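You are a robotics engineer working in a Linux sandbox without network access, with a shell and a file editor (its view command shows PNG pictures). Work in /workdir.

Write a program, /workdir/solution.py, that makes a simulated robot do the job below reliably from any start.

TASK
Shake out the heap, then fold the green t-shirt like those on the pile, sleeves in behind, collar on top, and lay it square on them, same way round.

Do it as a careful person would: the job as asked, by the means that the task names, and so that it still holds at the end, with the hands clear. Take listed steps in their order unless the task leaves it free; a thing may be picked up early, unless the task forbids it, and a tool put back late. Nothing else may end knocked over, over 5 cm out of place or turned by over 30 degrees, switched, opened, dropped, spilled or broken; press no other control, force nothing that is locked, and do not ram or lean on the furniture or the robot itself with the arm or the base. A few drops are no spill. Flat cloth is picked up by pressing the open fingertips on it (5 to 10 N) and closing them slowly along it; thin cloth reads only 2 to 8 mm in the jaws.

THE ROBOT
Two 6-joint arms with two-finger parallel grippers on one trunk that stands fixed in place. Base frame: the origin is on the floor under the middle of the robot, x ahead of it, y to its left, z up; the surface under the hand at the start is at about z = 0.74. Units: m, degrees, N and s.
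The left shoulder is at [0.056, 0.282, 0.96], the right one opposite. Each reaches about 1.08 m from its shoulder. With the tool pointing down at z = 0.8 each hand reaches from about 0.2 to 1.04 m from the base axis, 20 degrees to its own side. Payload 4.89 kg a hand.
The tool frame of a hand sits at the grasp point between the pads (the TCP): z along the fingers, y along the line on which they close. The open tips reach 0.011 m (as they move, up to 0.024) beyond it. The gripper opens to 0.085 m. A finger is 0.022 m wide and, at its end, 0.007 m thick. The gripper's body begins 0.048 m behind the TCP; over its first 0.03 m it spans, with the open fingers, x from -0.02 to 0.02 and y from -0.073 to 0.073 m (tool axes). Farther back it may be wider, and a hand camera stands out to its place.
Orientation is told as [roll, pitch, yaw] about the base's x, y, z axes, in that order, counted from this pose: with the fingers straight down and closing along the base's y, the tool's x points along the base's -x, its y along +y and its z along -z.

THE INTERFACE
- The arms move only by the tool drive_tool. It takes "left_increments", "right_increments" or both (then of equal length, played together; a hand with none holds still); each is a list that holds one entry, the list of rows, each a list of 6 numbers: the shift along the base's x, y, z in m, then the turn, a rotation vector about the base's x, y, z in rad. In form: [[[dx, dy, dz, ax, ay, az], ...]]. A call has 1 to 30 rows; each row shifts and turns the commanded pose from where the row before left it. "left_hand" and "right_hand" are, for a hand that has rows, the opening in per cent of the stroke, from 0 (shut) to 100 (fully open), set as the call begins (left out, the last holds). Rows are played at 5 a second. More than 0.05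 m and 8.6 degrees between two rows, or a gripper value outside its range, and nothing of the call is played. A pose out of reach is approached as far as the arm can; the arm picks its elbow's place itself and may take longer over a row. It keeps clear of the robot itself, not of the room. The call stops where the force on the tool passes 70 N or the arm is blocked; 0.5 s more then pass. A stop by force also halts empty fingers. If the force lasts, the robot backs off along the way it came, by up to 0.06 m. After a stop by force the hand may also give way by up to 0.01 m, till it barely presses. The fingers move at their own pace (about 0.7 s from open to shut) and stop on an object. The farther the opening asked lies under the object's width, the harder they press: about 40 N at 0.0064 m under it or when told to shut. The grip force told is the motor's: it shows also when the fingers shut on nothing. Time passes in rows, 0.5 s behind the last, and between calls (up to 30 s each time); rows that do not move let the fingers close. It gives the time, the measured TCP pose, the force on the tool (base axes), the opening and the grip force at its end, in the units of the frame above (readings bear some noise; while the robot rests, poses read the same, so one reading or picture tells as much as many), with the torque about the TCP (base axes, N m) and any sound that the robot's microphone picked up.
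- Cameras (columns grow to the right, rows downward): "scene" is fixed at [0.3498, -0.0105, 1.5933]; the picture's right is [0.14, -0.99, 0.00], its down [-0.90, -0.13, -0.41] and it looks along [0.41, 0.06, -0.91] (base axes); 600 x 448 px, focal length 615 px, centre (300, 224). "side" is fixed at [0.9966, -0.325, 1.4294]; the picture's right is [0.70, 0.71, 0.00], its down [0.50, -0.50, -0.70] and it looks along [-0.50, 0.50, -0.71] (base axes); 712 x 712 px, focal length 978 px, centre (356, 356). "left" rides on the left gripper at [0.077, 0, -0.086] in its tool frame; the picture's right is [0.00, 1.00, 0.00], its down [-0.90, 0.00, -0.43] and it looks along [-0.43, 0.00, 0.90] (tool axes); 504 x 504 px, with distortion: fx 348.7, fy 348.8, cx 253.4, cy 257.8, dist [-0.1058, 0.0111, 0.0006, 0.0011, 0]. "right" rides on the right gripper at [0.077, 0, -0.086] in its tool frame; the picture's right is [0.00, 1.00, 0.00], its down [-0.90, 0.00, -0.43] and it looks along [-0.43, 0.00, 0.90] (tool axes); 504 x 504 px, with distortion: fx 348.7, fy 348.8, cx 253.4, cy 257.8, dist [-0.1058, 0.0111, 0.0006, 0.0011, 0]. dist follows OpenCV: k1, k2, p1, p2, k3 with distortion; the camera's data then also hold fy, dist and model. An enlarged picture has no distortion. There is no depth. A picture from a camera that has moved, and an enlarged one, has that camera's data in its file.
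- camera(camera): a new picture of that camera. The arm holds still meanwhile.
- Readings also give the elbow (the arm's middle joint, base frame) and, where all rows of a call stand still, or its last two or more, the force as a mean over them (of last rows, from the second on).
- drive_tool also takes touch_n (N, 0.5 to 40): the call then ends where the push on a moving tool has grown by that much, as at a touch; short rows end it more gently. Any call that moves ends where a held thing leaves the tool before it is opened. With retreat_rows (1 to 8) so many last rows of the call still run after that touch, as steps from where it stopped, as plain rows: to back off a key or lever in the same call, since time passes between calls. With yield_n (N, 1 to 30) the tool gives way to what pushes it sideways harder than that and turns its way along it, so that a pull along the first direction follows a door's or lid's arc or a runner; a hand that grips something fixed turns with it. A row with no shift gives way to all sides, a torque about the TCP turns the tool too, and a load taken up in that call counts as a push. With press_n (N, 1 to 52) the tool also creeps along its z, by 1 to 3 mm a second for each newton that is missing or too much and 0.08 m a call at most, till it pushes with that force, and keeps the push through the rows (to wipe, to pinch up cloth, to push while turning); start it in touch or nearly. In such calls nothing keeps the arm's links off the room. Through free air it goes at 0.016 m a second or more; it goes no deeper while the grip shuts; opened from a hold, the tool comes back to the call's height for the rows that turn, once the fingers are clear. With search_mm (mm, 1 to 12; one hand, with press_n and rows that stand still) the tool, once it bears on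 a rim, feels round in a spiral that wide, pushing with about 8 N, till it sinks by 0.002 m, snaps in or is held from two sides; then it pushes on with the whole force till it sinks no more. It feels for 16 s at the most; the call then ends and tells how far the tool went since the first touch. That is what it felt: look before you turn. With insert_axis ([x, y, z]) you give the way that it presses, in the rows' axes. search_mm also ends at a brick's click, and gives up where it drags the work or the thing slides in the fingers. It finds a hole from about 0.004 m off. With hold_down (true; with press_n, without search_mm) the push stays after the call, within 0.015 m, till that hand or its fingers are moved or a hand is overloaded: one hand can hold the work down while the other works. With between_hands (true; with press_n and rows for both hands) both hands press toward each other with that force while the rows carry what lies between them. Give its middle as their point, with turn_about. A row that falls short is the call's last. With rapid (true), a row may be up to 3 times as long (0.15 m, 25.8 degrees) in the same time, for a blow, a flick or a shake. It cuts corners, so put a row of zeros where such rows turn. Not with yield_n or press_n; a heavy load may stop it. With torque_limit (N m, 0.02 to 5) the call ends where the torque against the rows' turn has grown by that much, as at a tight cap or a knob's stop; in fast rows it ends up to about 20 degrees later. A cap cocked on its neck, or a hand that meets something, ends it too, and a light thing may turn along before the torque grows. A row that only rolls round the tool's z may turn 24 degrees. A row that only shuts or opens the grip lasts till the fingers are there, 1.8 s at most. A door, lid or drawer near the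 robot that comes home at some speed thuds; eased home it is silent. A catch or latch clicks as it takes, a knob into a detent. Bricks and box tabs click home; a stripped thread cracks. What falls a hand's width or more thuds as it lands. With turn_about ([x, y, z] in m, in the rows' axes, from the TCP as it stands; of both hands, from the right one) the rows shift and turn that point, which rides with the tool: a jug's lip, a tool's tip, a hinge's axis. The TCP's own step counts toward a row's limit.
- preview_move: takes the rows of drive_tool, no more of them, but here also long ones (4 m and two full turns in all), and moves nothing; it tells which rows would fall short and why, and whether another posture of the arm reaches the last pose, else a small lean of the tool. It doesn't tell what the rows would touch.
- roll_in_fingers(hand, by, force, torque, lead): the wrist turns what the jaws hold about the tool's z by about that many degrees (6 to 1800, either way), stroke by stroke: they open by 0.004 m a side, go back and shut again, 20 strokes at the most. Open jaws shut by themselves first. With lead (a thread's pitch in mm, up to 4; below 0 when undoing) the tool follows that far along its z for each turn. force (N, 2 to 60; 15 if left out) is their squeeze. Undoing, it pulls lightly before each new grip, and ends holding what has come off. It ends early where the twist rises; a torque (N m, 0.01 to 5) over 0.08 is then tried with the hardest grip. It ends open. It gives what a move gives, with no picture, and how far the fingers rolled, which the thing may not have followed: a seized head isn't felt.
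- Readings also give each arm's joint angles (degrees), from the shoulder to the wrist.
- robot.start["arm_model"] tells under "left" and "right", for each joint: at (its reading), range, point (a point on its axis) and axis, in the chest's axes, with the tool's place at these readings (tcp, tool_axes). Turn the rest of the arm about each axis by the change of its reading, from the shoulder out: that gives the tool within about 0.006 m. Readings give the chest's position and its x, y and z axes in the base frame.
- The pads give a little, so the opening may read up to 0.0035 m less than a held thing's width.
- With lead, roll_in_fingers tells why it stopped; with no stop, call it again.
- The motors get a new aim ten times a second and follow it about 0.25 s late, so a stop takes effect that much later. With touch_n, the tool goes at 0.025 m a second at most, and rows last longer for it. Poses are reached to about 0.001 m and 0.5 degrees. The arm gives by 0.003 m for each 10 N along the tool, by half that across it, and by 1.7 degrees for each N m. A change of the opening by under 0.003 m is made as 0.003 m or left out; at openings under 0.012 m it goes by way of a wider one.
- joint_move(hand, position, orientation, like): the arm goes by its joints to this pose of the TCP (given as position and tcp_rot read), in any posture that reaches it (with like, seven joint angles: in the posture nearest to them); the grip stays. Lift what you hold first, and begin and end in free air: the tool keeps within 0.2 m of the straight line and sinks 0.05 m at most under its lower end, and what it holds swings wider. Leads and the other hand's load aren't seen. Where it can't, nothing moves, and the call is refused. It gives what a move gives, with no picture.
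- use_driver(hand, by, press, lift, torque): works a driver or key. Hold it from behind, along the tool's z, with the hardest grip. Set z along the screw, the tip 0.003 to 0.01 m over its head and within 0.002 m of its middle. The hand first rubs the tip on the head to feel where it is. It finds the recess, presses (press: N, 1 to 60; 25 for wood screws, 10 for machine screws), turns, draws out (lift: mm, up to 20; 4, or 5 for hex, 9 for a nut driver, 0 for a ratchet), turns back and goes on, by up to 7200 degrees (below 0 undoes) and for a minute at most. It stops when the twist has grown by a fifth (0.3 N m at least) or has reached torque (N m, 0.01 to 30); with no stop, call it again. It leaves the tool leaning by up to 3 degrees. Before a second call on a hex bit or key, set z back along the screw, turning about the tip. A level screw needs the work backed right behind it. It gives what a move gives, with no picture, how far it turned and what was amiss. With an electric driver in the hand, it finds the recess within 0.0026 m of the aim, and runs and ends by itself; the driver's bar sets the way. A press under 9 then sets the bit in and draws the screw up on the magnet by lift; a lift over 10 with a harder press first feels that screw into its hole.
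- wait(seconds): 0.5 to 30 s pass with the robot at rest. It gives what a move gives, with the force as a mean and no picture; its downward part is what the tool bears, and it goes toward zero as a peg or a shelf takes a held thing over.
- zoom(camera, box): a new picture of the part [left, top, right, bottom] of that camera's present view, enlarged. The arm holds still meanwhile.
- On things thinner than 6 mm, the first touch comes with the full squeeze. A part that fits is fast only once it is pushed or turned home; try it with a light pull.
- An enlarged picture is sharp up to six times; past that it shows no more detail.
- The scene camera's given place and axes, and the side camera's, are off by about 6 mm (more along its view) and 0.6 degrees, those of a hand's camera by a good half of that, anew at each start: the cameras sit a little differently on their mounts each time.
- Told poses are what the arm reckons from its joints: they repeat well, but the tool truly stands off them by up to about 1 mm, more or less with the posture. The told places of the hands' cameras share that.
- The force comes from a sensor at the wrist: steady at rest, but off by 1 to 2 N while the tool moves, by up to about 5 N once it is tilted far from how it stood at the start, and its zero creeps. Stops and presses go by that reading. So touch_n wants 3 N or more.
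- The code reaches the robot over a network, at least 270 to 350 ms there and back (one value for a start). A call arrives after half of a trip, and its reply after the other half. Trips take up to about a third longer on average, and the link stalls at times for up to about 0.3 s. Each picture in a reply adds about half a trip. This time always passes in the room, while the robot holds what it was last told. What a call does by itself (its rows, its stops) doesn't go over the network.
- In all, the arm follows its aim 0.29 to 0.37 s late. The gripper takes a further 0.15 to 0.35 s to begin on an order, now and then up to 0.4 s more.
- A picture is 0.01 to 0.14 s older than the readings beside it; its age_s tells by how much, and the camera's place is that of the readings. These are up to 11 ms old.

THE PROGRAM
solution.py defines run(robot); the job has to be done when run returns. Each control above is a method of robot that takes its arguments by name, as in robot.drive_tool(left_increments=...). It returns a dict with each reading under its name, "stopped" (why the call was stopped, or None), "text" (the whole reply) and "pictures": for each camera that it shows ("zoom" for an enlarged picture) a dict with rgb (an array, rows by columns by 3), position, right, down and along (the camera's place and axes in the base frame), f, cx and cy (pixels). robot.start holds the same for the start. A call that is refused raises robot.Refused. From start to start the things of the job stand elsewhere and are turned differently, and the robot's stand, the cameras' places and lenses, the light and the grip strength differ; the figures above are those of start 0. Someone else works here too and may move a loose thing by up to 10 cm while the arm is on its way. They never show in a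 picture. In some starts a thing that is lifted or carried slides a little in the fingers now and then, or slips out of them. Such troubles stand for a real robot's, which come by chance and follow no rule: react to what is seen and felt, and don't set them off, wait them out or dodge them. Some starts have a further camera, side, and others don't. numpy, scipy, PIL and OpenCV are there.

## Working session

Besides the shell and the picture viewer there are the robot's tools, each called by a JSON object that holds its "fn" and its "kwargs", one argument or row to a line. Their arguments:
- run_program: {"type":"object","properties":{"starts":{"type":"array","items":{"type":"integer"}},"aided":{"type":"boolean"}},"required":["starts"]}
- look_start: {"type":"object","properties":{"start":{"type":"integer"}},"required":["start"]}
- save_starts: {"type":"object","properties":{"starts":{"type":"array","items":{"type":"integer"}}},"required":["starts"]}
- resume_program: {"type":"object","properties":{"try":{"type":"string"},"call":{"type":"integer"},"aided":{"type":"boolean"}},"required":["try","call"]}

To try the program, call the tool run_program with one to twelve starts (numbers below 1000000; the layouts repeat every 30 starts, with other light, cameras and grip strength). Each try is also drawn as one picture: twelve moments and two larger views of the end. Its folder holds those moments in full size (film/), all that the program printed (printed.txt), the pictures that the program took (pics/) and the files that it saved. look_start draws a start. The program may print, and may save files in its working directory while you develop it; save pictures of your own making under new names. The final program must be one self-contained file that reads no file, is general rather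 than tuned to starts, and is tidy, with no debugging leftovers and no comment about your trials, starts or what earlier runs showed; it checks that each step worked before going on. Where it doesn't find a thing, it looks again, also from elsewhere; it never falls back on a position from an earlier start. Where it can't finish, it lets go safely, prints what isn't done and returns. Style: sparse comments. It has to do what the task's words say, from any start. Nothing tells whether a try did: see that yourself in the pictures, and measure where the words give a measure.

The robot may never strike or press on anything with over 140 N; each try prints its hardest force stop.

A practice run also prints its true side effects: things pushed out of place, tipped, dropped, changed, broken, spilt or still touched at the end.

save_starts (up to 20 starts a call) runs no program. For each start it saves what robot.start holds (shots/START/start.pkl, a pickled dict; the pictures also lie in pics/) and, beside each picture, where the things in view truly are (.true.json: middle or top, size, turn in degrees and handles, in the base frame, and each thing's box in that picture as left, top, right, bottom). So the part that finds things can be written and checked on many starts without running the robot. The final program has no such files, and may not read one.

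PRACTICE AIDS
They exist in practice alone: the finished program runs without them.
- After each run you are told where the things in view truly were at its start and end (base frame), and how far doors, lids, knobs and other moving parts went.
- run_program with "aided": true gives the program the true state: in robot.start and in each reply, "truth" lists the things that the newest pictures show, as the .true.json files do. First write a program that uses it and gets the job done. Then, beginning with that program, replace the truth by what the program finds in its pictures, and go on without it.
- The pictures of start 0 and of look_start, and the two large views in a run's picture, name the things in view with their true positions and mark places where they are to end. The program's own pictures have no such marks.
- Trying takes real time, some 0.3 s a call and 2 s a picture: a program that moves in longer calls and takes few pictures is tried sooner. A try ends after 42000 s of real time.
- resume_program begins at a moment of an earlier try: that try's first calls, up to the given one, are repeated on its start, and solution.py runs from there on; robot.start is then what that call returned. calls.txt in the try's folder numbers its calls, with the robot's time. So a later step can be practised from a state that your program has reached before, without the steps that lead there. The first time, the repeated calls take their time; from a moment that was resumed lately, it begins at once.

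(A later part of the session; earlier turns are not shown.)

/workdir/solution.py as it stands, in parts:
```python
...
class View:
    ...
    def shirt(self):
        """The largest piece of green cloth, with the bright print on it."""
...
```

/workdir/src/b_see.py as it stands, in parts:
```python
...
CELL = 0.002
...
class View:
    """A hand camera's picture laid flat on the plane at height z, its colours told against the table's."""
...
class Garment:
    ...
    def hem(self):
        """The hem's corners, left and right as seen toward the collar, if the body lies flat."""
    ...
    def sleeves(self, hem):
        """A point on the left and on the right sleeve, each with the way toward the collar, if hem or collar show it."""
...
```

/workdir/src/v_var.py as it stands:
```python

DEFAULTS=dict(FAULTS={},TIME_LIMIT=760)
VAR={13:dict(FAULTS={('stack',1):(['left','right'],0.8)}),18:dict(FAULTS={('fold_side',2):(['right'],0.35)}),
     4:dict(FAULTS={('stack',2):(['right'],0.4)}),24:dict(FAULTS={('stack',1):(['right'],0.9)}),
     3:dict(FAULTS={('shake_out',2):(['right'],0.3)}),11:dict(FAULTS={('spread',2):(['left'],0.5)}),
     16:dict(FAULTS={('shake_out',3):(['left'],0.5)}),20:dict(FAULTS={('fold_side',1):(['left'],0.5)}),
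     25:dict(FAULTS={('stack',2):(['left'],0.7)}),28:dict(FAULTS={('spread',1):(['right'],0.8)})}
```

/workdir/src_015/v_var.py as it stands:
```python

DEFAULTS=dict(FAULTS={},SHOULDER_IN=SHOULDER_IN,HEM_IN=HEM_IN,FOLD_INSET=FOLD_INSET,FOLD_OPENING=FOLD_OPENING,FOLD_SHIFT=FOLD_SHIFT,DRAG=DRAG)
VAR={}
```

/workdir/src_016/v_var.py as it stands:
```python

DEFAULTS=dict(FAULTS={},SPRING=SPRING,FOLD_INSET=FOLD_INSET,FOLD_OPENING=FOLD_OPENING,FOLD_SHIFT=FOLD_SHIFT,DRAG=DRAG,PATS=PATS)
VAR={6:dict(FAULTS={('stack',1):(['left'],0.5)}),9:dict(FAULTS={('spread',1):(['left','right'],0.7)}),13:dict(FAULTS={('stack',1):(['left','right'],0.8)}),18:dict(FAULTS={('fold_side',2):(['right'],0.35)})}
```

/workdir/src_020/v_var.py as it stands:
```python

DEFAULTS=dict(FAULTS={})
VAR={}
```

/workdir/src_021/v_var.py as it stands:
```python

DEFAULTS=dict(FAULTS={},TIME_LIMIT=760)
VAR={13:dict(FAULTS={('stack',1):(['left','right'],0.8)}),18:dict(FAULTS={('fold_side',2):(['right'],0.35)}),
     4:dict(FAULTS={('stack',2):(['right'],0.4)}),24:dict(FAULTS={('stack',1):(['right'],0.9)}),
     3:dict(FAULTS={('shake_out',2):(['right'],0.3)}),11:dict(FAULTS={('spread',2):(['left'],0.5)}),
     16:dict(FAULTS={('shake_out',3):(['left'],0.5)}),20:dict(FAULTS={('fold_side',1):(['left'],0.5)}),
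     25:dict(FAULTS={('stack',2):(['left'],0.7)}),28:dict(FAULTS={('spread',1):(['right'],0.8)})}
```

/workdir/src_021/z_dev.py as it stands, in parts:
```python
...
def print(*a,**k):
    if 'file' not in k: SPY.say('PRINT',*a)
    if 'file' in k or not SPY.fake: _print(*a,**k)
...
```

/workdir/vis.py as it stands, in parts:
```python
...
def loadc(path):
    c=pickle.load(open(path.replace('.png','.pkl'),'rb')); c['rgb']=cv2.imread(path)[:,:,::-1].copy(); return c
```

```bash
cd /workdir && cat dry4.py && cat src/z_dev.py && cat runs/021*/../021* 2>/dev/null | head -5; ls runs | tail -30
```

```text
"""kinematic dry run with sprite pictures"""
import sys,pickle,os,glob,numpy as np,cv2,time
from scipy.spatial.transform import Rotation as Rot
from scipy import ndimage as ndi
import lay,vis
NS={}; exec(open('/workdir/solution.py').read(),NS)
HANDS=NS['HANDS']; R0=NS['TOOL_DOWN']; dirv=lay.dirv; lo=NS['left_of']; GRID=NS['GRID']
def sprite(s,tag,z,anchor,head,what='shirt'):
    c=vis.loadc(glob.glob(f'/workdir/runs/007_start{s}/c*_{tag}.png')[0]); v=NS['View'](c,z); g=getattr(v,what)()
    rgb=np.exp(v.light[...,None]-np.stack([v.chroma[...,0]+0.05,0*v.light,v.chroma[...,1]+0.1],-1))-4
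    if anchor is None: anchor=g.centre
    return dict(rgb=rgb,mask=g.mask,a=np.array(anchor),u=dirv(head))
SP=dict(heap=sprite(9,'close_left',0.746,lay.layout(9)['heap'],0),up=sprite(9,'lay1_left',0.746,(0.68,0.31),90),down=sprite(0,'lay1_left',0.746,(0.68,0.31),90),
        flat=sprite(12,'lay2_left',0.746,(0.48,0.04),0),pile=sprite(12,'close_right',0.78,lay.layout(12)['pc'],lay.layout(12)['yaw'],'pile'))
class Fake:
    fake=True
    class Refused(Exception): pass
    def __init__(s,no):
        s.start=pickle.load(open(f'/workdir/shots/{no}/start.pkl','rb')); s.L=L=lay.layout(no); s.no=no
        s.st={h:[np.array(s.start[h+'_position']),Rot.from_euler('xyz',s.start[h+'_tcp_rot'],degrees=True).as_matrix()@R0] for h in HANDS}; s.op={h:0.085 for h in HANDS}; s.t=0; s.n=0; s.warn=[]
        s.state='heap'; s.at=L['heap']; s.u=dirv(180 if L['type']==1 else 0); s.cut=[9,-9,-9]; s.z=0.746; s.pull=0; s.seq=[]
        c=s.start['pictures']['left']; px=np.stack(np.meshgrid(np.arange(504.),np.arange(504.)),-1).reshape(-1,1,2)
        s.rays=cv2.undistortPoints(px,np.array([[c['f'],0,c['cx']],[0,c['fy'],c['cy']],[0,0,1]]),np.array(c['dist'])).reshape(504,504,2)
    def reply(s,stopped=None):
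        r={'t':s.t,'stopped':stopped,'text':'','pictures':{}}
        for h,(p,R) in s.st.items():
            r[h+'_position']=p.tolist(); r[h+'_tcp_rot']=Rot.from_matrix(R@R0.T).as_euler('xyz',degrees=True).tolist(); r[h+'_ft_force']=[0,s.pull*(1 if h=='right' else -1),0]; r[h+'_opening']=s.op[h]
        return r
    def q(s): r=s.reply(); return np.stack([NS['measured_pose'](r,h) for h in HANDS])
    def drive_tool(s,**k):
        s.n+=1; hs=[h for h in HANDS if h+'_increments' in k]; n=len(k[hs[0]+'_increments'][0]); assert 1<=n<=30
        m=3 if k.get('rapid') else 1; assert not(k.get('rapid') and ('press_n' in k or 'touch_n' in k)); s.pull=0
        if k.get('left_hand',0)>0 and s.op['left']<0.01: s.released(s.q())
        for h in hs:
            if h+'_hand' in k: assert 0<=k[h+'_hand']<=100; s.op[h]=max(0.006,k[h+'_hand']*0.00085)
        stop=None; Q=[]
        for i in range(n):
            for h in hs:
                r=np.array(k[h+'_increments'][0][i]); assert np.linalg.norm(r[:3])<=0.05*m and np.degrees(np.linalg.norm(r[3:]))<=8.6*m,(s.n,r)
                s.st[h]=[s.st[h][0]+r[:3],Rot.from_rotvec(r[3:]).as_matrix()@s.st[h][1]]
            Q.append(s.q()); s.t+=0.2
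            if 'touch_n' in k:
                s.t+=0.2
                if k['touch_n']==4 and Q[-1][1,2]<0.786: stop='touch'; break
                if k['touch_n']!=4 and np.linalg.norm(Q[-1][0,:3]-Q[-1][1,:3])>0.49: stop='stopped in row: the force on the tool changed by as much as was asked'; s.pull=3; break
        if k.get('press_n')==3: s.st['right'][0][2]=0.786+0.022
        Q=np.array(Q); ax,st,roll,bend,b=NS['arm_shape'](Q); W={}
        g=NS['gaps'](b).min(); low=(b[...,1:,2]-NS['BALLS'][1:]).min()
        if st.max()>0.8: W['ext']=st.max(0).round(3).tolist()
        if abs(roll).max()>165: W['roll']=abs(roll).max(0).round().tolist()
        if bend.min()<0.35: W['bend']=round(bend.min(),2)
        if g<0.04: W['gap']=round(g,3)
        if low<0.745: W['low']=round(low,3)
        if Q[...,2].min()<0.74: W['tip']=round(Q[...,2].min(),3)
        if W: s.warn.append((s.n,W))
        s.t+=1.0
        return s.reply(stop)
    def released(s,q):
        m=q[:,:2].mean(0); e=q[0,:2]-q[1,:2]; w=np.linalg.norm(e); e/=w; f=-lo(e)
        if s.state=='heap': s.state='down' if s.L['type']==1 else 'up'; s.at,s.u=m,-f
        elif s.state=='down': s.state='up'; s.at,s.u=m,f
        elif s.state=='up': s.state='flat'; s.at,s.u=m,f
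        elif s.state=='flat': s.state='half'; s.cut[0]=(m-s.at)@lo(s.u)+0.004
        elif s.state=='half': s.state='strip'; s.cut[1]=(m-s.at)@lo(s.u)-0.002
        elif s.state=='strip': s.state='done'; s.at,s.u=m-0.235*f,f; s.cut[2]=0.21; s.cut[0]+=0.012; s.z=0.81
        s.seq.append(s.state)
    def camera(s,camera):
        s.n+=1; s.t+=0.4; r=s.reply(); c=dict(s.start['pictures']['left']); p,R=s.st[camera]
        c.update(position=p+R@[0.077,0,-0.086],right=R@[0,1,0],down=R@[-0.903,0,-0.43],along=R@[-0.43,0,0.903])
        d=c['along']+s.rays[...,:1]*c['right']+s.rays[...,1:]*c['down']
        hit=lambda z:c['position'][:2]+d[...,:2]*((z-c['position'][2])/np.minimum(d[...,2:],-1e-3))
        P=hit(0.74); im=np.where(((P[...,0]>s.L['edge'])&(P[...,0]<s.L['edge']+0.8)&(abs(P[...,1])<0.62))[...,None],[133.,140,126],[150.,122,92])
        P=hit(0.748)-s.L['pc']; u=dirv(s.L['yaw']); im[(abs(P@u)<0.12)&(abs(P@lo(u))<0.107)]=[190,150,100]
        def paste(sp,z,at,u,cut=(9,-9,-9)):
            P=hit(z)-at; l,v=P@u,P@lo(u); G=sp['a']+l[...,None]*sp['u']+v[...,None]*lo(sp['u']); k=NS['sample'](sp['mask'],G)&(v<cut[0])&(v>cut[1])&(l>cut[2]); im[k]=NS['sample'](sp['rgb'],G)[k]
        paste(SP['pile'],0.78,s.L['pc'],u); paste(SP.get(s.state,SP['flat']),s.z,s.at,s.u,s.cut)
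        c['rgb']=np.clip(im,0,255).astype(np.uint8); r['pictures']={camera:c}; return r
if __name__=='__main__':
    for no in [int(a) for a in sys.argv[1:]] or range(30):
        os.chdir('/workdir'); f=Fake(no); os.makedirs(f'/tmp/dry/{no}',exist_ok=True); os.chdir(f'/tmp/dry/{no}'); t=time.process_time()
        try: NS['run'](f); err=''
        except NS['Trouble'] as e: err='TROUBLE %s at %d'%(e,f.n)
        print(no,'t %.0f calls %d cpu %.1f'%(f.t,f.n,time.process_time()-t),'.'.join(f.seq),err,f.warn,[l.strip() for l in open('log.txt') if l.startswith(('PRINT','FLAW'))][:6],flush=True)
import inspect, pickle, time
exec(KEYS_SRC)
class Spy:
    def __init__(s,r): s.r=r; s.start=r.start; s.Refused=r.Refused; s.f=open('log.txt','w'); s.n=0; s.pn=0; s.t0=time.time(); s.truth=r.start.get('truth'); s.label=None
    def say(s,*a): print(*a,file=s.f,flush=True)
    def tag(s):
        f=inspect.currentframe().f_back.f_back; out=[]
        while f and f.f_code.co_name not in ('run','main_run'):
            if f.f_code.co_name not in ('play','move','nudge','picture','<listcomp>','<dictcomp>','do','step','find','look','wrapped'): out.append(f.f_code.co_name)
            f=f.f_back
        return '.'.join(out[::-1])
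    def ts(s):
        x=[x for x in s.truth or [] if 'green' in x['name']]
        return '' if not x else '\n      own %s neck %s top %s'%(x[0].get('own_corners'),x[0].get('neck'),x[0].get('top_z'))
    def drive_tool(s,**k):
        L=s.r.drive_tool(**k); s.n+=1; s.truth=L.get('truth'); extra=[l for l in L['text'].split('\n') if l and 'allow a turn' not in l and not l.startswith(('t:','left_','right_','chest','truth')) and not (L['stopped'] and L['stopped'][:30] in l)][:3]; extra=[x[:300] for x in extra]
        n=len((k.get('left_increments') or k.get('right_increments'))[0])
        s.say('%d %s n=%d t=%.1f r=%.0f'%(s.n,s.tag(),n,L['t'],time.time()-s.t0),*['| %s F%s op%.1f'%(measured_pose(L,h).round(3)[:3].tolist()+measured_pose(L,h)[3:].round().astype(int).tolist(),L[h+'_ft_force'],1000*L[h+'_opening']) for h in HANDS],('STOP '+L['stopped'][:110]) if L['stopped'] else '',*extra)
        return L
    def camera(s,camera):
        r=s.r.camera(camera=camera); s.n+=1; s.pn+=1; s.truth=r.get('truth'); p=r['pictures'][camera]; t=s.label or s.tag().split('.')[-1]
        name='c%02d_%s_%s'%(s.pn,t,camera); d={k:v for k,v in p.items() if k!='rgb'}; d['truth']=s.truth
        pickle.dump(d,open(name+'.pkl','wb')); cv2.imwrite(name+'.png',p['rgb'][:,:,::-1])
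        s.say('%d cam'%s.n,name,s.ts()); return r
def labelled(name,label):
    f=getattr(Job,name)
    def wrapped(self,*a,**k):
        out=f(self,*a,**k); STAGE[0]=label(self,*a) if callable(label) else label; return out
    setattr(Job,name,wrapped)
STAGE=['heap']
labelled('shake_out','lay'); labelled('spread','flat'); labelled('fold_side',lambda j,*a:'half' if j.folds==1 else 'strip'); labelled('stack','end'); labelled('put_down','mishap'); labelled('fetch','off')
_fs=Job.find_shirt
def wrapped(self,*a,**k):
    SPY.label=STAGE[0]
    try: return _fs(self,*a,**k)
    finally: SPY.label=None
Job.find_shirt=wrapped
_carry=Job.carry
def wrapped(self,*legs):
    name=inspect.currentframe().f_back.f_code.co_name; COUNT[name]=COUNT.get(name,0)+1
    f=FAULTS.get((name,COUNT[name]))
    if f:
        hands,part=f; SPY.say('FAULT',name,f); poses=route(self.arms.poses,legs); k=max(1,int(part*len(poses)))
        self.arms.play(poses[:k+1],{}); self.arms.play(poses[k:k+1].repeat(5,0),{h:0.04 for h in hands}); self.arms.play(poses[k:k+1].repeat(5,0),{h:0 for h in hands})
        if k+1<len(poses): self.arms.play(poses[k:],{})
        return self.check_grip()
    return _carry(self,*legs)
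Job.carry=wrapped
_flaw=Job.flaw
def wrapped(self,packet):
    COUNT['flaw']=COUNT.get('flaw',0)+1; out=_flaw(self,packet); pile=self.pile
    low,high=np.percentile(pile.offsets(packet.points),[0.5,99.5],axis=0)
    SPY.say('FLAW',out,'size',(1e3*(high-low-pile.size)).round(),'edges',(1e3*([high,-low]-pile.size/2)).round().ravel())
    return 'forced' if ('flaw',COUNT['flaw']) in FAULTS else out
Job.flaw=wrapped
_print=print
def print(*a,**k):
    if 'file' not in k: SPY.say('PRINT',*a)
    if 'file' in k or not SPY.fake: _print(*a,**k)
def run(robot):
    global SPY,COUNT
    SPY=Spy(robot); SPY.no=start_no(robot); STAGE[0]='heap'; COUNT={}; SPY.fake=getattr(robot,'fake',False) is True
    globals().update(DEFAULTS); globals().update(VAR.get(SPY.no,{})); SPY.say(SPY.no,VAR.get(SPY.no))
    try:
        job=Job(SPY); undone=job.do(); print('undone:',undone)
        p=job.pile; SPY.say('pile',p.centre,heading(p.axis),p.z,p.width,p.length,'edge',job.edge,'top',job.pile_top,'shift',job.camera_shift['right']); pickle.dump(vars(p),open('pile.pkl','wb'))
        if not SPY.fake:
            job.arms.move({"right": (pose(p.centre + [-0.2, 0], 0.93, 0, (25, 0)) if job.edge > 0.35 else pose(p.centre + [0.27, 0], 0.93, -160, (-25, 0)), FREE), "pace": FAST})
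            SPY.label='low'; job.arms.picture('right')
    except Exception:
        import traceback; SPY.say(traceback.format_exc())
        if SPY.fake: raise
016_start77
016_start78
016_start81
017_start77
018_start77
019_start77
020_start120
020_start121
020_start125
020_start127
020_start128
020_start130
020_start134
020_start137
020_start139
020_start142
020_start146
020_start147
021_start101
021_start103
021_start106
021_start108
021_start110
021_start111
021_start114
021_start115
021_start118
021_start119
021_start93
021_start94
```

```bash
cd /workdir && cp src/v_var.py /tmp/v_var_faults.py && printf '\nDEFAULTS=dict(FAULTS={})\nVAR={}\n' > src/v_none.py && ./build.sh a_arm b_see c_job v_none && OMP_NUM_THREADS=1 timeout 550 python3 dry4.py; cp solution_020.py solution.py
```

```text
0 t 1204 calls 594 cpu 43.2 down.up.flat.half.strip.done.done.done.done.done.done.done.done.done.done.done.done.done.done.done.done.done.done.done.done.done.done.done.done.done.done.done.done.done.done.done.done.done  [] ['PRINT Trying again: the arms cannot take that way', 'PRINT Trying again: the arms cannot take that way', 'PRINT Trying again: the arms cannot take that way', 'PRINT Trying again: the arms cannot take that way', 'PRINT Trying again: the arms cannot take that way', 'PRINT Trying again: the arms cannot take that way']
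1 t 144 calls 98 cpu 10.8 down.up.flat.half  [] ['PRINT Trying again: the arms cannot take that way', 'PRINT Trying again: the arms cannot take that way', 'PRINT Trying again: the arms cannot take that way', 'PRINT Trying again: the arms cannot take that way', 'PRINT Trying again: the arms cannot take that way', 'PRINT Trying again: the arms cannot take that way']
2 t 1204 calls 843 cpu 111.1 down.up.flat.half  [] ['PRINT Trying again: the arms cannot take that way', 'PRINT Trying again: the arms cannot take that way', 'PRINT Trying again: the arms cannot take that way', 'PRINT Trying again: the arms cannot take that way', 'PRINT Trying again: the arms cannot take that way', 'PRINT Trying again: the arms cannot take that way']
3 t 144 calls 98 cpu 9.9 down.up.flat.half  [] ['PRINT Trying again: the arms cannot take that way', 'PRINT Trying again: the arms cannot take that way', 'PRINT Trying again: the arms cannot take that way', 'PRINT Trying again: the arms cannot take that way', 'PRINT Trying again: the arms cannot take that way', 'PRINT Trying again: the arms cannot take that way']
4 t 134 calls 77 cpu 5.9 up.flat.half.strip.done  [] ['FLAW None size [-4. 11.] edges [-5.  8.  1.  3.]', 'PRINT undone: None']
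5 t 138 calls 81 cpu 6.8 up.flat.half.strip.done  [] ['FLAW None size [-4.  9.] edges [ 1.  7. -5.  2.]', 'PRINT undone: None']
6 t 138 calls 81 cpu 7.0 up.flat.half.strip.done  [] ['FLAW None size [-4. 10.] edges [ 1.  8. -5.  2.]', 'PRINT undone: None']
7 t 134 calls 77 cpu 6.4 up.flat.half.strip.done  [] ['FLAW None size [-4. 10.] edges [-5.  8.  1.  2.]', 'PRINT undone: None']
8 t 346 calls 278 cpu 26.9 down.up.flat.half.strip  [] ['PRINT Trying again: the arms cannot take that way', 'PRINT Trying again: the arms cannot take that way', 'PRINT Trying again: the arms cannot take that way', 'PRINT Trying again: the arms cannot take that way', 'PRINT Trying again: the arms cannot take that way', 'PRINT Trying again: the arms cannot take that way']
9 t 135 calls 77 cpu 6.5 up.flat.half.strip.done  [] ['FLAW None size [-4.  8.] edges [-5.  7.  1.  1.]', 'PRINT undone: None']
10 t 145 calls 97 cpu 11.1 down.up.flat.half  [] ['PRINT Trying again: the arms cannot take that way', 'PRINT Trying again: the arms cannot take that way', 'PRINT Trying again: the arms cannot take that way', 'PRINT Trying again: the arms cannot take that way', 'PRINT Trying again: the arms cannot take that way', 'PRINT Trying again: the arms cannot take that way']
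11 t 139 calls 81 cpu 7.2 up.flat.half.strip.done  [] ['FLAW None size [-5.  9.] edges [-6.  8.  1.  1.]', 'PRINT undone: None']
12 t 134 calls 77 cpu 6.5 up.flat.half.strip.done  [] ['FLAW None size [-6.  8.] edges [-6.  7.  0.  1.]', 'PRINT undone: None']
13 t 137 calls 81 cpu 6.7 up.flat.half.strip.done  [] ['FLAW None size [-4. 10.] edges [-5.  8.  1.  2.]', 'PRINT undone: None']
14 t 134 calls 77 cpu 5.9 up.flat.half.strip.done  [] ['FLAW None size [-4. 10.] edges [-5.  8.  1.  2.]', 'PRINT undone: None']
15 t 134 calls 77 cpu 6.0 up.flat.half.strip.done  [] ['FLAW None size [-3.  9.] edges [-5.  7.  1.  2.]', 'PRINT undone: None']
16 t 139 calls 81 cpu 6.7 up.flat.half.strip.done  [] ['FLAW None size [-5. 11.] edges [-6.  8.  1.  3.]', 'PRINT undone: None']
17 t 344 calls 276 cpu 23.8 down.up.flat.half.strip  [] ['PRINT Trying again: the arms cannot take that way', 'PRINT Trying again: the arms cannot take that way', 'PRINT Trying again: the arms cannot take that way', 'PRINT Trying again: the arms cannot take that way', 'PRINT Trying again: the arms cannot take that way', 'PRINT Trying again: the arms cannot take that way']
18 t 136 calls 79 cpu 6.3 up.flat.half.strip.done  [] ['FLAW None size [-4. 11.] edges [-5.  8.  0.  2.]', 'PRINT undone: None']
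19 t 138 calls 81 cpu 6.2 up.flat.half.strip.done  [] ['FLAW None size [-5. 10.] edges [-0.  8. -5.  2.]', 'PRINT undone: None']
20 t 161 calls 111 cpu 11.9 down.up.flat.half  [(70, {'ext': [0.802, 0.483]}), (71, {'ext': [0.803, 0.483]}), (72, {'ext': [0.803, 0.483]}), (73, {'ext': [0.802, 0.483]})] ['PRINT Trying again: the arms cannot take that way', 'PRINT Trying again: the arms cannot take that way', 'PRINT Trying again: the arms cannot take that way', 'PRINT Trying again: the arms cannot take that way', 'PRINT Trying again: the arms cannot take that way', 'PRINT Trying again: the arms cannot take that way']
21 t 161 calls 115 cpu 11.9 down.up.flat.half  [] ['PRINT Trying again: the arms cannot take that way', 'PRINT Trying again: the arms cannot take that way', 'PRINT Trying again: the arms cannot take that way', 'PRINT Trying again: the arms cannot take that way', 'PRINT Trying again: the arms cannot take that way', 'PRINT Trying again: the arms cannot take that way']
22 t 174 calls 112 cpu 11.3 down.up.flat.half.strip  [(56, {'ext': [0.804, 0.796]}), (57, {'ext': [0.806, 0.796], 'low': np.float64(0.744)}), (58, {'ext': [0.806, 0.796], 'low': np.float64(0.744)})] ['PRINT Trying again: the arms cannot take that way', 'PRINT Trying again: the arms cannot take that way', 'PRINT Trying again: the arms cannot take that way', 'PRINT Trying again: the arms cannot take that way', 'PRINT Trying again: the arms cannot take that way', 'PRINT Trying again: the arms cannot take that way']
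23 t 137 calls 81 cpu 6.5 up.flat.half.strip.done  [] ['FLAW None size [-4. 10.] edges [-6.  8.  1.  2.]', 'PRINT undone: None']
24 t 138 calls 81 cpu 6.7 up.flat.half.strip.done  [] ['FLAW None size [-4.  9.] edges [ 0.  8. -5.  1.]', 'PRINT undone: None']
25 t 134 calls 77 cpu 6.4 up.flat.half.strip.done  [] ['FLAW None size [-4. 10.] edges [-5.  7.  1.  2.]', 'PRINT undone: None']
26 t 138 calls 81 cpu 6.9 up.flat.half.strip.done  [] ['FLAW None size [-4. 10.] edges [ 0.  8. -5.  2.]', 'PRINT undone: None']
27 t 134 calls 77 cpu 6.4 up.flat.half.strip.done  [] ['FLAW None size [-4.  9.] edges [-6.  8.  1.  1.]', 'PRINT undone: None']
28 t 138 calls 81 cpu 6.9 up.flat.half.strip.done  [] ['FLAW None size [-4. 10.] edges [ 0.  8. -5.  2.]', 'PRINT undone: None']
29 t 134 calls 77 cpu 6.4 up.flat.half.strip.done  [] ['FLAW None size [-4.  9.] edges [-6.  8.  1.  1.]', 'PRINT undone: None']
```

```bash
cd /workdir && cmp solution.py solution_020.py && echo "solution is 020"; diff src_021/c_job.py src/c_job.py; diff src_021/b_see.py src/b_see.py; grep -v '^ *$' /tmp/dry/1/log.txt | cut -c1-200 | head -70
```

```text
solution is 020
13c13,14
< TIME_LIMIT = 1000
---
> TIME_LIMIT = 1200
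> REFOLD_TIME = 500
77c78
<         self.edge = self.pile = self.pile_top = self.body = self.last_lay = None
---
>         self.edge = self.pile = self.pile_top = self.body = self.last_lay = self.laid = None
79c80
<         self.shaken = self.turned_up = False
---
>         self.shaken = False
193c194
<         self.folds, self.last_lay, self.turned_up = 0, None, False
---
>         self.folds, self.last_lay, self.laid = 0, None, None
216c217,218
<         q, free = arms.at[hand], arms.at[other]
---
>         q, free, aside = arms.at[hand], arms.at[other], PARK[other].copy()
>         aside[1] = SIDE[other] * max(SIDE[other] * aside[1], SIDE[other] * q[1] + 0.28)
218c220
<                   {other: (PARK[other], FREE), "pace": FAST}, jaws={other: OPEN})
---
>                   {other: (aside, FREE), "pace": FAST}, jaws={other: OPEN})
221c223
<         arms.move({hand: (pose(q, 1.25, q[5]), FREE), other: (PARK[other], FREE), "pace": 0.07},
---
>         arms.move({hand: (pose(q, 1.25, q[5]), FREE), other: (aside, FREE), "pace": 0.07},
256,262c258,259
<     def ends_to_take(self, shirt, hem):
<         """Two ends of the cloth, each with the way the fingers are to close."""
<         if hem is not None and self.misses < 3:
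<             across = unit(hem[0] - hem[1])
<             reach = shirt.points @ across
<             cuts = (reach.max() - 0.025, reach.min() + 0.025)
<             return [(shirt.points[abs(reach - cut) < 0.004].mean(0), left_of(across)) for cut in cuts]
---
>     def corners_to_take(self, shirt):
>         """Two corners of the cloth, each with the way the fingers are to close."""
279c276,277
<         ends = self.ends_to_take(shirt, hem)
---
>         sleeves = shirt.sleeves(hem) if self.misses < 3 else None
>         ends = sleeves or self.corners_to_take(shirt)
281,282c279,280
<         faces_robot = hem is not None and ((left[0] - right[0]) @ (hem[0] - hem[1]) > 0) == shirt.face_up
<         near = 10 + 0.8 * wrap(heading(left[0] - right[0]) - 90) * (hem is not None)
---
>         faces_robot = sleeves and (left is ends[0]) == shirt.face_up
>         near = 10 + 0.8 * wrap(heading(left[0] - right[0]) - 90) * bool(sleeves)
301c299
<         self.shaken, self.turned_up, self.spot = True, hem is not None, start + 0.17 * way
---
>         self.shaken, self.laid, self.spot = True, "face up" if sleeves else None, start + 0.17 * way
327c325
<         self.spot = np.array([near + 0.21, y])
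---
>         self.laid, self.spot = "flat", np.array([near + 0.21, y])
471,472c469,470
<         face_up = hem is not None and self.shaken and (shirt.face_up or self.turned_up)
<         if self.folds or (face_up and self.misses < 2 and self.is_spread(shirt, hem)):
---
>         ready = hem is not None and self.shaken and (shirt.face_up or self.laid == "face up")
>         if self.folds or (ready and self.laid == "flat" and self.misses < 2 and self.is_spread(shirt, hem)):
474c472
<         elif face_up and self.misses < 4 and -60 < heading(axis) < 110:
---
>         elif ready and self.laid != "flat" and self.misses < 4 and -60 < heading(axis) < 110:
487c485
<                     if undone is None or self.arms.reading["t"] > TIME_LIMIT / 2:
---
>                     if undone is None or self.arms.reading["t"] > TIME_LIMIT - REFOLD_TIME:
7a8
> WIDEST_HEM = 0.328
136c137
<         best, score = None, 0.9
---
>         best, score = None, 0.95
152c153,154
<         return np.array([lower[np.argsort(lower @ (s * left_of(axis) - axis))[-3:]].mean(0) for s in (1, -1)])
---
>         hem = np.array([lower[np.argsort(lower @ (s * left_of(axis) - axis))[-3:]].mean(0) for s in (1, -1)])
>         return hem if np.linalg.norm(hem[0] - hem[1]) < WIDEST_HEM else None
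163a166,183
> 
>     def sleeves(self, hem):
>         """A point on the left and on the right sleeve, each with the way toward the collar, if hem or collar show it."""
>         if hem is not None:
>             axis = -left_of(unit(hem[0] - hem[1]))
>             waist = hem.mean(0) + 0.17 * axis
>         elif self.face_up:
>             collar, darkness = max((self.collar(direction(a)) for a in range(0, 360, 15)), key=lambda found: found[1])
>             way = collar - GRID[self.mask & ~self.cloth].mean(0)
>             if darkness < 0.028 or not 0.12 < np.linalg.norm(way) < 0.2:
>                 return None
>             axis, waist = unit(way), collar - 0.2 * unit(way)
>         else:
>             return None
>         upper = self.points[(self.points - waist) @ axis > 0]
>         reach = upper @ left_of(axis)
>         cuts = [upper[abs(reach - level) < 0.004] for level in (reach.max() - 0.025, reach.min() + 0.025)]
>         return [(cut[np.argsort(cut @ axis)[len(cut) // 2]], axis) for cut in cuts]
1 None
1 survey n=3 t=1.6 r=0 | [0.5, 0.42, 1.05, 0, 0, 0] F[0, 0, 0] op85.0 | [0.639, -0.28, 1.207, -14, 0, 0] F[0, 0, 0] op85.0 
2 cam c01_survey_right 
3 survey n=1 t=3.2 r=0 | [0.5, 0.42, 1.05, 0, 0, 0] F[0, 0, 0] op85.0 | [0.667, -0.249, 1.271, -1, 4, 0] F[0, 0, 0] op85.0 
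4 cam c02_survey_right 
5 survey n=2 t=5.0 r=1 | [0.5, 0.42, 1.05, 0, 0, 0] F[0, 0, 0] op85.0 | [0.798, -0.292, 1.082, -8, 0, 0] F[0, 0, 0] op85.0 
6 cam c03_survey_right 
7 survey n=2 t=6.8 r=1 | [0.5, 0.42, 1.05, 0, 0, 0] F[0, 0, 0] op85.0 | [0.776, -0.142, 1.087, -4, 2, 0] F[0, 0, 0] op85.0 
8 cam c04_survey_right 
9 find_shirt n=3 t=8.8 r=1 | [0.672, 0.143, 1.183, -12, -1, 0] F[0, 0, 0] op85.0 | [0.5, -0.33, 1.05, 0, 0, 0] F[0, 0, 0] op85.0 
10 cam c05_heap_left 
11 find_shirt n=2 t=10.6 r=1 | [0.708, 0.231, 1.245, 4, -6, 0] F[0, 0, 0] op85.0 | [0.5, -0.33, 1.05, 0, 0, 0] F[0, 0, 0] op85.0 
12 cam c06_heap_left 
13 shake_out.pinch n=5 t=13.0 r=2 | [0.792, 0.273, 0.903, 0, 0, 30] F[0, 0, 0] op42.0 | [0.908, 0.076, 0.906, 23, 7, 14] F[0, 0, 0] op42.0 
14 cam c07_pinch_left 
15 cam c08_pinch_right 
16 shake_out.pinch n=5 t=15.8 r=2 | [0.792, 0.273, 0.751, 0, 0, 30] F[0, 0, 0] op42.0 | [0.911, 0.077, 0.755, 21, 5, 14] F[0, 0, 0] op42.0 
17 shake_out.pinch n=3 t=17.4 r=2 | [0.792, 0.273, 0.747, 0, 0, 30] F[0, 0, 0] op42.0 | [0.911, 0.077, 0.751, 21, 5, 14] F[0, 0, 0] op42.0 
18 shake_out.pinch n=1 t=18.6 r=2 | [0.792, 0.273, 0.747, 0, 0, 30] F[0, 0, 0] op6.0 | [0.911, 0.077, 0.751, 21, 5, 14] F[0, 0, 0] op6.0 
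19 shake_out.carry n=9 t=21.4 r=2 | [0.72, 0.133, 1.12, 0, 0, -11] F[0, 0, 0] op6.0 | [0.68, -0.093, 1.12, 7, 4, -28] F[0, 0, 0] op6.0 
20 shake_out.stretch n=17 t=28.0 r=2 | [0.744, 0.267, 1.12, 0, 0, -11] F[0, -3, 0] op6.0 | [0.656, -0.227, 1.12, 7, 4, -28] F[0, 3, 0] op6.0 STOP stopped in row: the force on the tool changed by as mu
21 shake_out.carry n=17 t=32.4 r=2 | [1.013, -0.019, 1.09, 49, -24, -101] F[0, 0, 0] op6.0 | [0.57, 0.059, 1.09, 0, 0, -118] F[0, 0, 0] op6.0 
22 shake_out.carry n=10 t=35.4 r=3 | [1.067, 0.286, 0.765, 28, -16, -101] F[0, 0, 0] op6.0 | [0.624, 0.364, 0.765, -4, 22, -117] F[0, 0, 0] op6.0 
23 shake_out.let_go n=6 t=37.6 r=3 | [1.067, 0.287, 0.935, 31, -22, -101] F[0, 0, 0] op45.0 | [0.624, 0.363, 0.935, -3, 28, -117] F[0, 0, 0] op45.0 
24 find_shirt n=8 t=40.2 r=3 | [0.733, 0.222, 1.197, -1, -4, 0] F[0, 0, 0] op85.0 | [0.5, -0.33, 1.05, 0, 0, 0] F[0, 0, 0] op45.0 
25 cam c09_lay_left 
26 spread.pinch n=6 t=42.8 r=3 | [0.645, 0.091, 0.843, 0, 0, 77] F[0, 0, 0] op34.0 | [0.913, 0.034, 0.847, 8, 22, 74] F[0, 0, 0] op34.0 
27 cam c10_pinch_left 
28 cam c11_pinch_right 
29 spread.pinch n=4 t=45.4 r=3 | [0.645, 0.091, 0.751, 0, 0, 77] F[0, 0, 0] op34.0 | [0.915, 0.035, 0.755, 7, 23, 74] F[0, 0, 0] op34.0 
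30 spread.pinch n=3 t=47.0 r=3 | [0.645, 0.091, 0.747, 0, 0, 77] F[0, 0, 0] op34.0 | [0.915, 0.035, 0.751, 7, 23, 74] F[0, 0, 0] op34.0 
31 spread.pinch n=5 t=49.0 r=3 | [0.658, 0.088, 0.747, 0, 0, 77] F[0, 0, 0] op6.0 | [0.901, 0.038, 0.751, 7, 23, 74] F[0, 0, 0] op6.0 
32 spread.carry n=14 t=52.8 r=3 | [0.801, 0.242, 1.19, 35, 0, -1] F[0, 0, 0] op6.0 | [0.801, -0.006, 1.19, 42, 4, -5] F[0, 0, 0] op6.0 
33 spread.carry n=13 t=56.4 r=3 | [0.627, 0.242, 0.757, 25, 0, -1] F[0, 0, 0] op6.0 | [0.627, -0.006, 0.757, 25, 0, -5] F[0, 0, 0] op6.0 
34 spread.let_go n=5 t=58.4 r=3 | [0.614, 0.242, 0.904, 25, 0, -1] F[0, 0, 0] op40.0 | [0.614, -0.006, 0.904, 25, 0, -5] F[0, 0, 0] op40.0 
35 find_shirt n=4 t=60.2 r=3 | [0.723, 0.173, 1.202, 2, -7, 0] F[0, 0, 0] op85.0 | [0.5, -0.33, 1.05, 0, 0, 0] F[0, 0, 0] op40.0 
36 cam c12_flat_left 
37 find_shirt n=2 t=62.0 r=4 | [0.608, 0.124, 1.222, -14, 0, 0] F[0, 0, 0] op85.0 | [0.5, -0.33, 1.05, 0, 0, 0] F[0, 0, 0] op40.0 
38 cam c13_flat_left 
39 shake_out.pinch n=7 t=64.8 r=4 | [0.582, 0.328, 0.903, 0, 0, 93] F[0, 0, 0] op42.0 | [0.62, -0.098, 0.903, 0, 0, 93] F[0, 0, 0] op42.0 
40 cam c14_pinch_left 
41 cam c15_pinch_right 
42 shake_out.pinch n=5 t=67.6 r=4 | [0.582, 0.328, 0.751, 0, 0, 93] F[0, 0, 0] op42.0 | [0.62, -0.098, 0.751, 0, 0, 93] F[0, 0, 0] op42.0 
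43 shake_out.pinch n=3 t=69.2 r=4 | [0.582, 0.328, 0.747, 0, 0, 93] F[0, 0, 0] op42.0 | [0.62, -0.098, 0.747, 0, 0, 93] F[0, 0, 0] op42.0 
44 shake_out.pinch n=1 t=70.4 r=4 | [0.582, 0.328, 0.747, 0, 0, 93] F[0, 0, 0] op6.0 | [0.62, -0.098, 0.747, 0, 0, 93] F[0, 0, 0] op6.0 
45 shake_out.carry n=7 t=72.8 r=4 | [0.689, 0.399, 1.12, 0, 0, 78] F[0, 0, 0] op6.0 | [0.615, -0.022, 1.12, 0, 0, 78] F[0, 0, 0] op6.0 
46 shake_out.stretch n=7 t=75.4 r=4 | [0.696, 0.436, 1.12, 0, 0, 78] F[0, -3, 0] op6.0 | [0.608, -0.059, 1.12, 0, 0, 78] F[0, 3, 0] op6.0 STOP stopped in row: the force on the tool changed by as much 
47 shake_out.carry n=13 t=79.0 r=4 | [0.652, 0.414, 1.09, 0, 0, 88] F[0, 0, 0] op6.0 | [0.652, -0.038, 1.09, 0, 0, 88] F[0, 0, 0] op6.0 
48 shake_out.carry n=10 t=82.0 r=4 | [0.962, 0.414, 0.765, 1, 0, 88] F[0, 0, 0] op6.0 | [0.962, -0.038, 0.765, 17, 8, 88] F[0, 0, 0] op6.0 
49 shake_out.let_go n=6 t=84.2 r=4 | [0.961, 0.414, 0.935, 7, 0, 88] F[0, 0, 0] op45.0 | [0.961, -0.038, 0.935, 22, 9, 88] F[0, 0, 0] op45.0 
50 find_shirt n=7 t=86.6 r=4 | [0.734, 0.223, 1.197, -1, -4, 0] F[0, 0, 0] op85.0 | [0.5, -0.33, 1.05, 0, 0, 0] F[0, 0, 0] op45.0 
51 cam c16_lay_left 
52 find_shirt n=2 t=88.4 r=4 | [0.746, 0.268, 1.274, 21, -10, 0] F[0, 0, 0] op85.0 | [0.5, -0.33, 1.05, 0, 0, 0] F[0, 0, 0] op45.0 
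53 cam c17_lay_left 
54 spread.pinch n=6 t=91.0 r=5 | [0.959, 0.313, 0.843, 4, 0, 1] F[0, 0, 0] op34.0 | [0.966, 0.051, 0.849, 35, 4, 5] F[0, 0, 0] op34.0 
55 cam c18_pinch_left 
56 cam c19_pinch_right 
57 spread.pinch n=4 t=93.6 r=5 | [0.96, 0.313, 0.751, 2, 0, 1] F[0, 0, 0] op34.0 | [0.967, 0.052, 0.757, 36, 3, 5] F[0, 0, 0] op34.0 
58 spread.pinch n=3 t=95.2 r=5 | [0.96, 0.313, 0.747, 2, 0, 1] F[0, 0, 0] op34.0 | [0.967, 0.052, 0.753, 36, 3, 5] F[0, 0, 0] op34.0 
59 spread.pinch n=5 t=97.2 r=5 | [0.961, 0.299, 0.747, 2, 0, 1] F[0, 0, 0] op6.0 | [0.967, 0.066, 0.753, 36, 3, 5] F[0, 0, 0] op6.0 
60 spread.carry n=13 t=100.8 r=5 | [0.798, 0.235, 1.19, 40, -1, -1] F[0, 0, 0] op6.0 | [0.798, 0.002, 1.19, 46, 5, 3] F[0, 0, 0] op6.0 
61 spread.carry n=13 t=104.4 r=5 | [0.627, 0.235, 0.757, 25, 0, -1] F[0, 0, 0] op6.0 | [0.627, 0.002, 0.757, 25, 0, 3] F[0, 0, 0] op6.0 
62 spread.let_go n=5 t=106.4 r=5 | [0.614, 0.235, 0.904, 25, 0, -1] F[0, 0, 0] op40.0 | [0.614, 0.001, 0.904, 25, 0, 3] F[0, 0, 0] op40.0 
63 find_shirt n=4 t=108.2 r=5 | [0.723, 0.173, 1.202, 2, -7, 0] F[0, 0, 0] op85.0 | [0.5, -0.33, 1.05, 0, 0, 0] F[0, 0, 0] op40.0 
64 cam c20_flat_left 
65 find_shirt n=2 t=110.0 r=5 | [0.73, 0.203, 1.279, 22, -15, 0] F[0, 0, 0] op85.0 | [0.5, -0.33, 1.05, 0, 0, 0] F[0, 0, 0] op40.0 
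66 cam c21_flat_left 
PRINT Trying again: the arms cannot take that way
67 put_down.let_go n=3 t=112.0 r=6 | [0.73, 0.203, 1.279, 22, -15, 0] F[0, 0, 0] op45.0 | [0.5, -0.33, 1.05, 0, 0, 0] F[0, 0, 0] op45.0 
68 find_shirt n=1 t=113.2 r=6 | [0.764, 0.191, 1.239, 22, -15, 0] F[0, 0, 0] op85.0 | [0.5, -0.33, 1.05, 0, 0, 0] F[0, 0, 0] op45.0 
```

```bash
cd /workdir && python3 - <<'E'
p='src/c_job.py'; s=open(p).read()
s=s.replace("sleeves = shirt.sleeves(hem) if self.misses < 3 else None","sleeves = shirt.sleeves(hem) if self.shaken and self.misses < 3 else None")
open(p,'w').write(s)
E
cat t21.py; ./build.sh a_arm b_see c_job v_none && OMP_NUM_THREADS=1 timeout 550 python3 dry4.py | cut -c1-260; cp solution_020.py solution.py
```

```text
"""sleeves(), hem() and is_spread margins on recorded looks, old against new"""
import glob,re,numpy as np,cv2,sys,pickle
from vis import loadc,top
from sheet import sheet
exec(open('src/a_arm.py').read()+open('src/b_see.py').read())
R={r['f']:r for r in pickle.load(open('t19.pkl','rb'))}; ims,lab,M,D=[],[],[],[]
for f in sorted(sum([glob.glob('runs/%s_*/c*_left.png'%g) for g in sys.argv[1:]],[])):
    if not re.search('_(lay|flat|mishap|off|heap)_',f): continue
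    c=loadc(f); g=View(c,0.746).shirt(); r=R.get(f[5:-9])
    if g is None or not g.whole: continue
    hem=g.hem(); sl=g.sleeves(hem)
    if r and r['hem'] is not None and r['err']<0.03 and hem is None: print('LOST',f)
    if 'heap' in f and sl: print('HEAP',f)
    if r and hem is not None and r['err']<0.02:
        across=unit(hem[0]-hem[1]); reach=g.points@across
        old=[g.points[abs(reach-cut)<0.004].mean(0) for cut in (reach.max()-0.025,reach.min()+0.025)]
        d=max(np.linalg.norm(o-n[0]) for o,n in zip(old,sl))
        if 'lay' in f: D.append(d)
        if 'lay' in f and d>0.008: print('DIFF',f,round(1e3*d))
        if 'flat' in f:
            axis=-left_of(across); col,dark=g.collar(axis); off=col-hem.mean(0); M.append((dark,off@axis/np.linalg.norm(hem[0]-hem[1]),abs(off@left_of(axis)),axis[0]))
    elif sl:
        m=g.centre; im=top(c,0.746,m[0]-.33,m[0]+.33,m[1]-.33,m[1]+.33,0.003)[:,:,::-1].copy(); px=lambda q:(int((m[1]+.33-q[1])/.003),int((m[0]+.33-q[0])/.003))
        for (p,a),col in zip(sl,((0,0,255),(255,0,0))): cv2.arrowedLine(im,px(p),px(p+0.04*a),col,2)
        ims.append(im); lab.append(f.split('start')[1][:8]+('hem' if hem is not None else ''))
print(np.percentile(M,[0,2,10,50,90,98,100],axis=0).round(3),np.percentile(D,[50,90,100]))
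sheet(ims,7,220,labels=lab)
0 t 1204 calls 594 cpu 36.8 down.up.flat.half.strip.done.done.done.done.done.done.done.done.done.done.done.done.done.done.done.done.done.done.done.done.done.done.done.done.done.done.done.done.done.done.done.done.done  [] ['PRINT Trying again: the arms cannot t
1 t 144 calls 98 cpu 9.0 down.up.flat.half  [] ['PRINT Trying again: the arms cannot take that way', 'PRINT Trying again: the arms cannot take that way', 'PRINT Trying again: the arms cannot take that way', 'PRINT Trying again: the arms cannot take that way', 
2 t 1204 calls 843 cpu 97.9 down.up.flat.half  [] ['PRINT Trying again: the arms cannot take that way', 'PRINT Trying again: the arms cannot take that way', 'PRINT Trying again: the arms cannot take that way', 'PRINT Trying again: the arms cannot take that way
3 t 144 calls 98 cpu 9.0 down.up.flat.half  [] ['PRINT Trying again: the arms cannot take that way', 'PRINT Trying again: the arms cannot take that way', 'PRINT Trying again: the arms cannot take that way', 'PRINT Trying again: the arms cannot take that way', 
4 t 134 calls 77 cpu 5.1 up.flat.half.strip.done  [] ['FLAW None size [-4. 11.] edges [-5.  8.  1.  3.]', 'PRINT undone: None']
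5 t 138 calls 81 cpu 5.6 up.flat.half.strip.done  [] ['FLAW None size [-4.  9.] edges [ 1.  7. -5.  2.]', 'PRINT undone: None']
6 t 138 calls 81 cpu 5.6 up.flat.half.strip.done  [] ['FLAW None size [-4. 10.] edges [ 1.  8. -5.  2.]', 'PRINT undone: None']
7 t 134 calls 77 cpu 5.1 up.flat.half.strip.done  [] ['FLAW None size [-4. 10.] edges [-5.  8.  1.  2.]', 'PRINT undone: None']
8 t 346 calls 278 cpu 21.1 down.up.flat.half.strip  [] ['PRINT Trying again: the arms cannot take that way', 'PRINT Trying again: the arms cannot take that way', 'PRINT Trying again: the arms cannot take that way', 'PRINT Trying again: the arms cannot take tha
9 t 135 calls 77 cpu 5.1 up.flat.half.strip.done  [] ['FLAW None size [-4.  8.] edges [-5.  7.  1.  1.]', 'PRINT undone: None']
10 t 145 calls 97 cpu 9.4 down.up.flat.half  [] ['PRINT Trying again: the arms cannot take that way', 'PRINT Trying again: the arms cannot take that way', 'PRINT Trying again: the arms cannot take that way', 'PRINT Trying again: the arms cannot take that way',
11 t 139 calls 81 cpu 5.8 up.flat.half.strip.done  [] ['FLAW None size [-5.  9.] edges [-6.  8.  1.  1.]', 'PRINT undone: None']
12 t 134 calls 77 cpu 5.4 up.flat.half.strip.done  [] ['FLAW None size [-6.  8.] edges [-6.  7.  0.  1.]', 'PRINT undone: None']
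13 t 137 calls 81 cpu 6.1 up.flat.half.strip.done  [] ['FLAW None size [-4. 10.] edges [-5.  8.  1.  2.]', 'PRINT undone: None']
14 t 134 calls 77 cpu 5.5 up.flat.half.strip.done  [] ['FLAW None size [-4. 10.] edges [-5.  8.  1.  2.]', 'PRINT undone: None']
15 t 134 calls 77 cpu 5.6 up.flat.half.strip.done  [] ['FLAW None size [-3.  9.] edges [-5.  7.  1.  2.]', 'PRINT undone: None']
16 t 139 calls 81 cpu 6.0 up.flat.half.strip.done  [] ['FLAW None size [-5. 11.] edges [-6.  8.  1.  3.]', 'PRINT undone: None']
17 t 344 calls 276 cpu 22.6 down.up.flat.half.strip  [] ['PRINT Trying again: the arms cannot take that way', 'PRINT Trying again: the arms cannot take that way', 'PRINT Trying again: the arms cannot take that way', 'PRINT Trying again: the arms cannot take th
18 t 136 calls 79 cpu 5.7 up.flat.half.strip.done  [] ['FLAW None size [-4. 11.] edges [-5.  8.  0.  2.]', 'PRINT undone: None']
19 t 138 calls 81 cpu 5.8 up.flat.half.strip.done  [] ['FLAW None size [-5. 10.] edges [-0.  8. -5.  2.]', 'PRINT undone: None']
20 t 161 calls 111 cpu 12.3 down.up.flat.half  [(70, {'ext': [0.802, 0.483]}), (71, {'ext': [0.803, 0.483]}), (72, {'ext': [0.803, 0.483]}), (73, {'ext': [0.802, 0.483]})] ['PRINT Trying again: the arms cannot take that way', 'PRINT Trying again: the arms cann
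21 t 161 calls 115 cpu 13.0 down.up.flat.half  [] ['PRINT Trying again: the arms cannot take that way', 'PRINT Trying again: the arms cannot take that way', 'PRINT Trying again: the arms cannot take that way', 'PRINT Trying again: the arms cannot take that way
22 t 174 calls 112 cpu 11.8 down.up.flat.half.strip  [(56, {'ext': [0.804, 0.796]}), (57, {'ext': [0.806, 0.796], 'low': np.float64(0.744)}), (58, {'ext': [0.806, 0.796], 'low': np.float64(0.744)})] ['PRINT Trying again: the arms cannot take that way', 'PRINT 
23 t 137 calls 81 cpu 6.3 up.flat.half.strip.done  [] ['FLAW None size [-4. 10.] edges [-6.  8.  1.  2.]', 'PRINT undone: None']
24 t 138 calls 81 cpu 6.0 up.flat.half.strip.done  [] ['FLAW None size [-4.  9.] edges [ 0.  8. -5.  1.]', 'PRINT undone: None']
25 t 134 calls 77 cpu 5.4 up.flat.half.strip.done  [] ['FLAW None size [-4. 10.] edges [-5.  7.  1.  2.]', 'PRINT undone: None']
26 t 138 calls 81 cpu 5.6 up.flat.half.strip.done  [] ['FLAW None size [-4. 10.] edges [ 0.  8. -5.  2.]', 'PRINT undone: None']
27 t 134 calls 77 cpu 5.1 up.flat.half.strip.done  [] ['FLAW None size [-4.  9.] edges [-6.  8.  1.  1.]', 'PRINT undone: None']
28 t 138 calls 81 cpu 5.6 up.flat.half.strip.done  [] ['FLAW None size [-4. 10.] edges [ 0.  8. -5.  2.]', 'PRINT undone: None']
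29 t 134 calls 77 cpu 5.1 up.flat.half.strip.done  [] ['FLAW None size [-4.  9.] edges [-6.  8.  1.  1.]', 'PRINT undone: None']
```

```bash
cd /workdir && cp src_020/a_arm.py src/o_a.py && cp src_020/b_see.py src/o_b.py && cp src_020/c_job.py src/o_c.py && ./build.sh o_a o_b o_c v_none && OMP_NUM_THREADS=1 timeout 300 python3 dry4.py 1 3 | cut -c1-200; rm src/o_?.py; ./build.sh a_arm b_see c_job v_none; OMP_NUM_THREADS=1 python3 dry4.py 1 | cut -c1-100; cp solution_020.py solution.py
python3 - <<'E'
import numpy as np,cv2,vis,glob
exec(open('src/a_arm.py').read()+open('src/b_see.py').read())
for f in ['/tmp/dry/1/c09_lay_left.png',glob.glob('/workdir/runs/007_start0/c*_lay1_left.png')[0]]:
    c=vis.loadc(f); g=View(c,0.746).shirt(); print(f,g.face_up,(g.mask&~g.cloth).sum()*CELL**2,g.hem())
a=[cv2.imread(f) for f in ['/tmp/dry/1/c09_lay_left.png',glob.glob('/workdir/runs/007_start0/c*_lay1_left.png')[0]]]
cv2.imwrite('pics/v.png',np.hstack(a))
E
```

```text
1 t 160 calls 94 cpu 6.5 down.up.flat.half.strip.done  [] ['FLAW None size [-5. 10.] edges [-6.  8.  1.  2.]', 'PRINT undone: None']
3 t 161 calls 94 cpu 6.2 down.up.flat.half.strip.done  [] ['FLAW None size [-6. 10.] edges [-7.  8.  1.  1.]', 'PRINT undone: None']
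1 t 144 calls 98 cpu 8.8 down.up.flat.half  [] ['PRINT Trying again: the arms cannot take that way',
/tmp/dry/1/c09_lay_left.png True 0.002304 [[0.62866667 0.088     ]
 [0.926      0.01866667]]
/workdir/runs/007_start0/c05_lay1_left.png False 0.000136 [[0.50466667 0.04      ]
 [0.814      0.02066667]]
```

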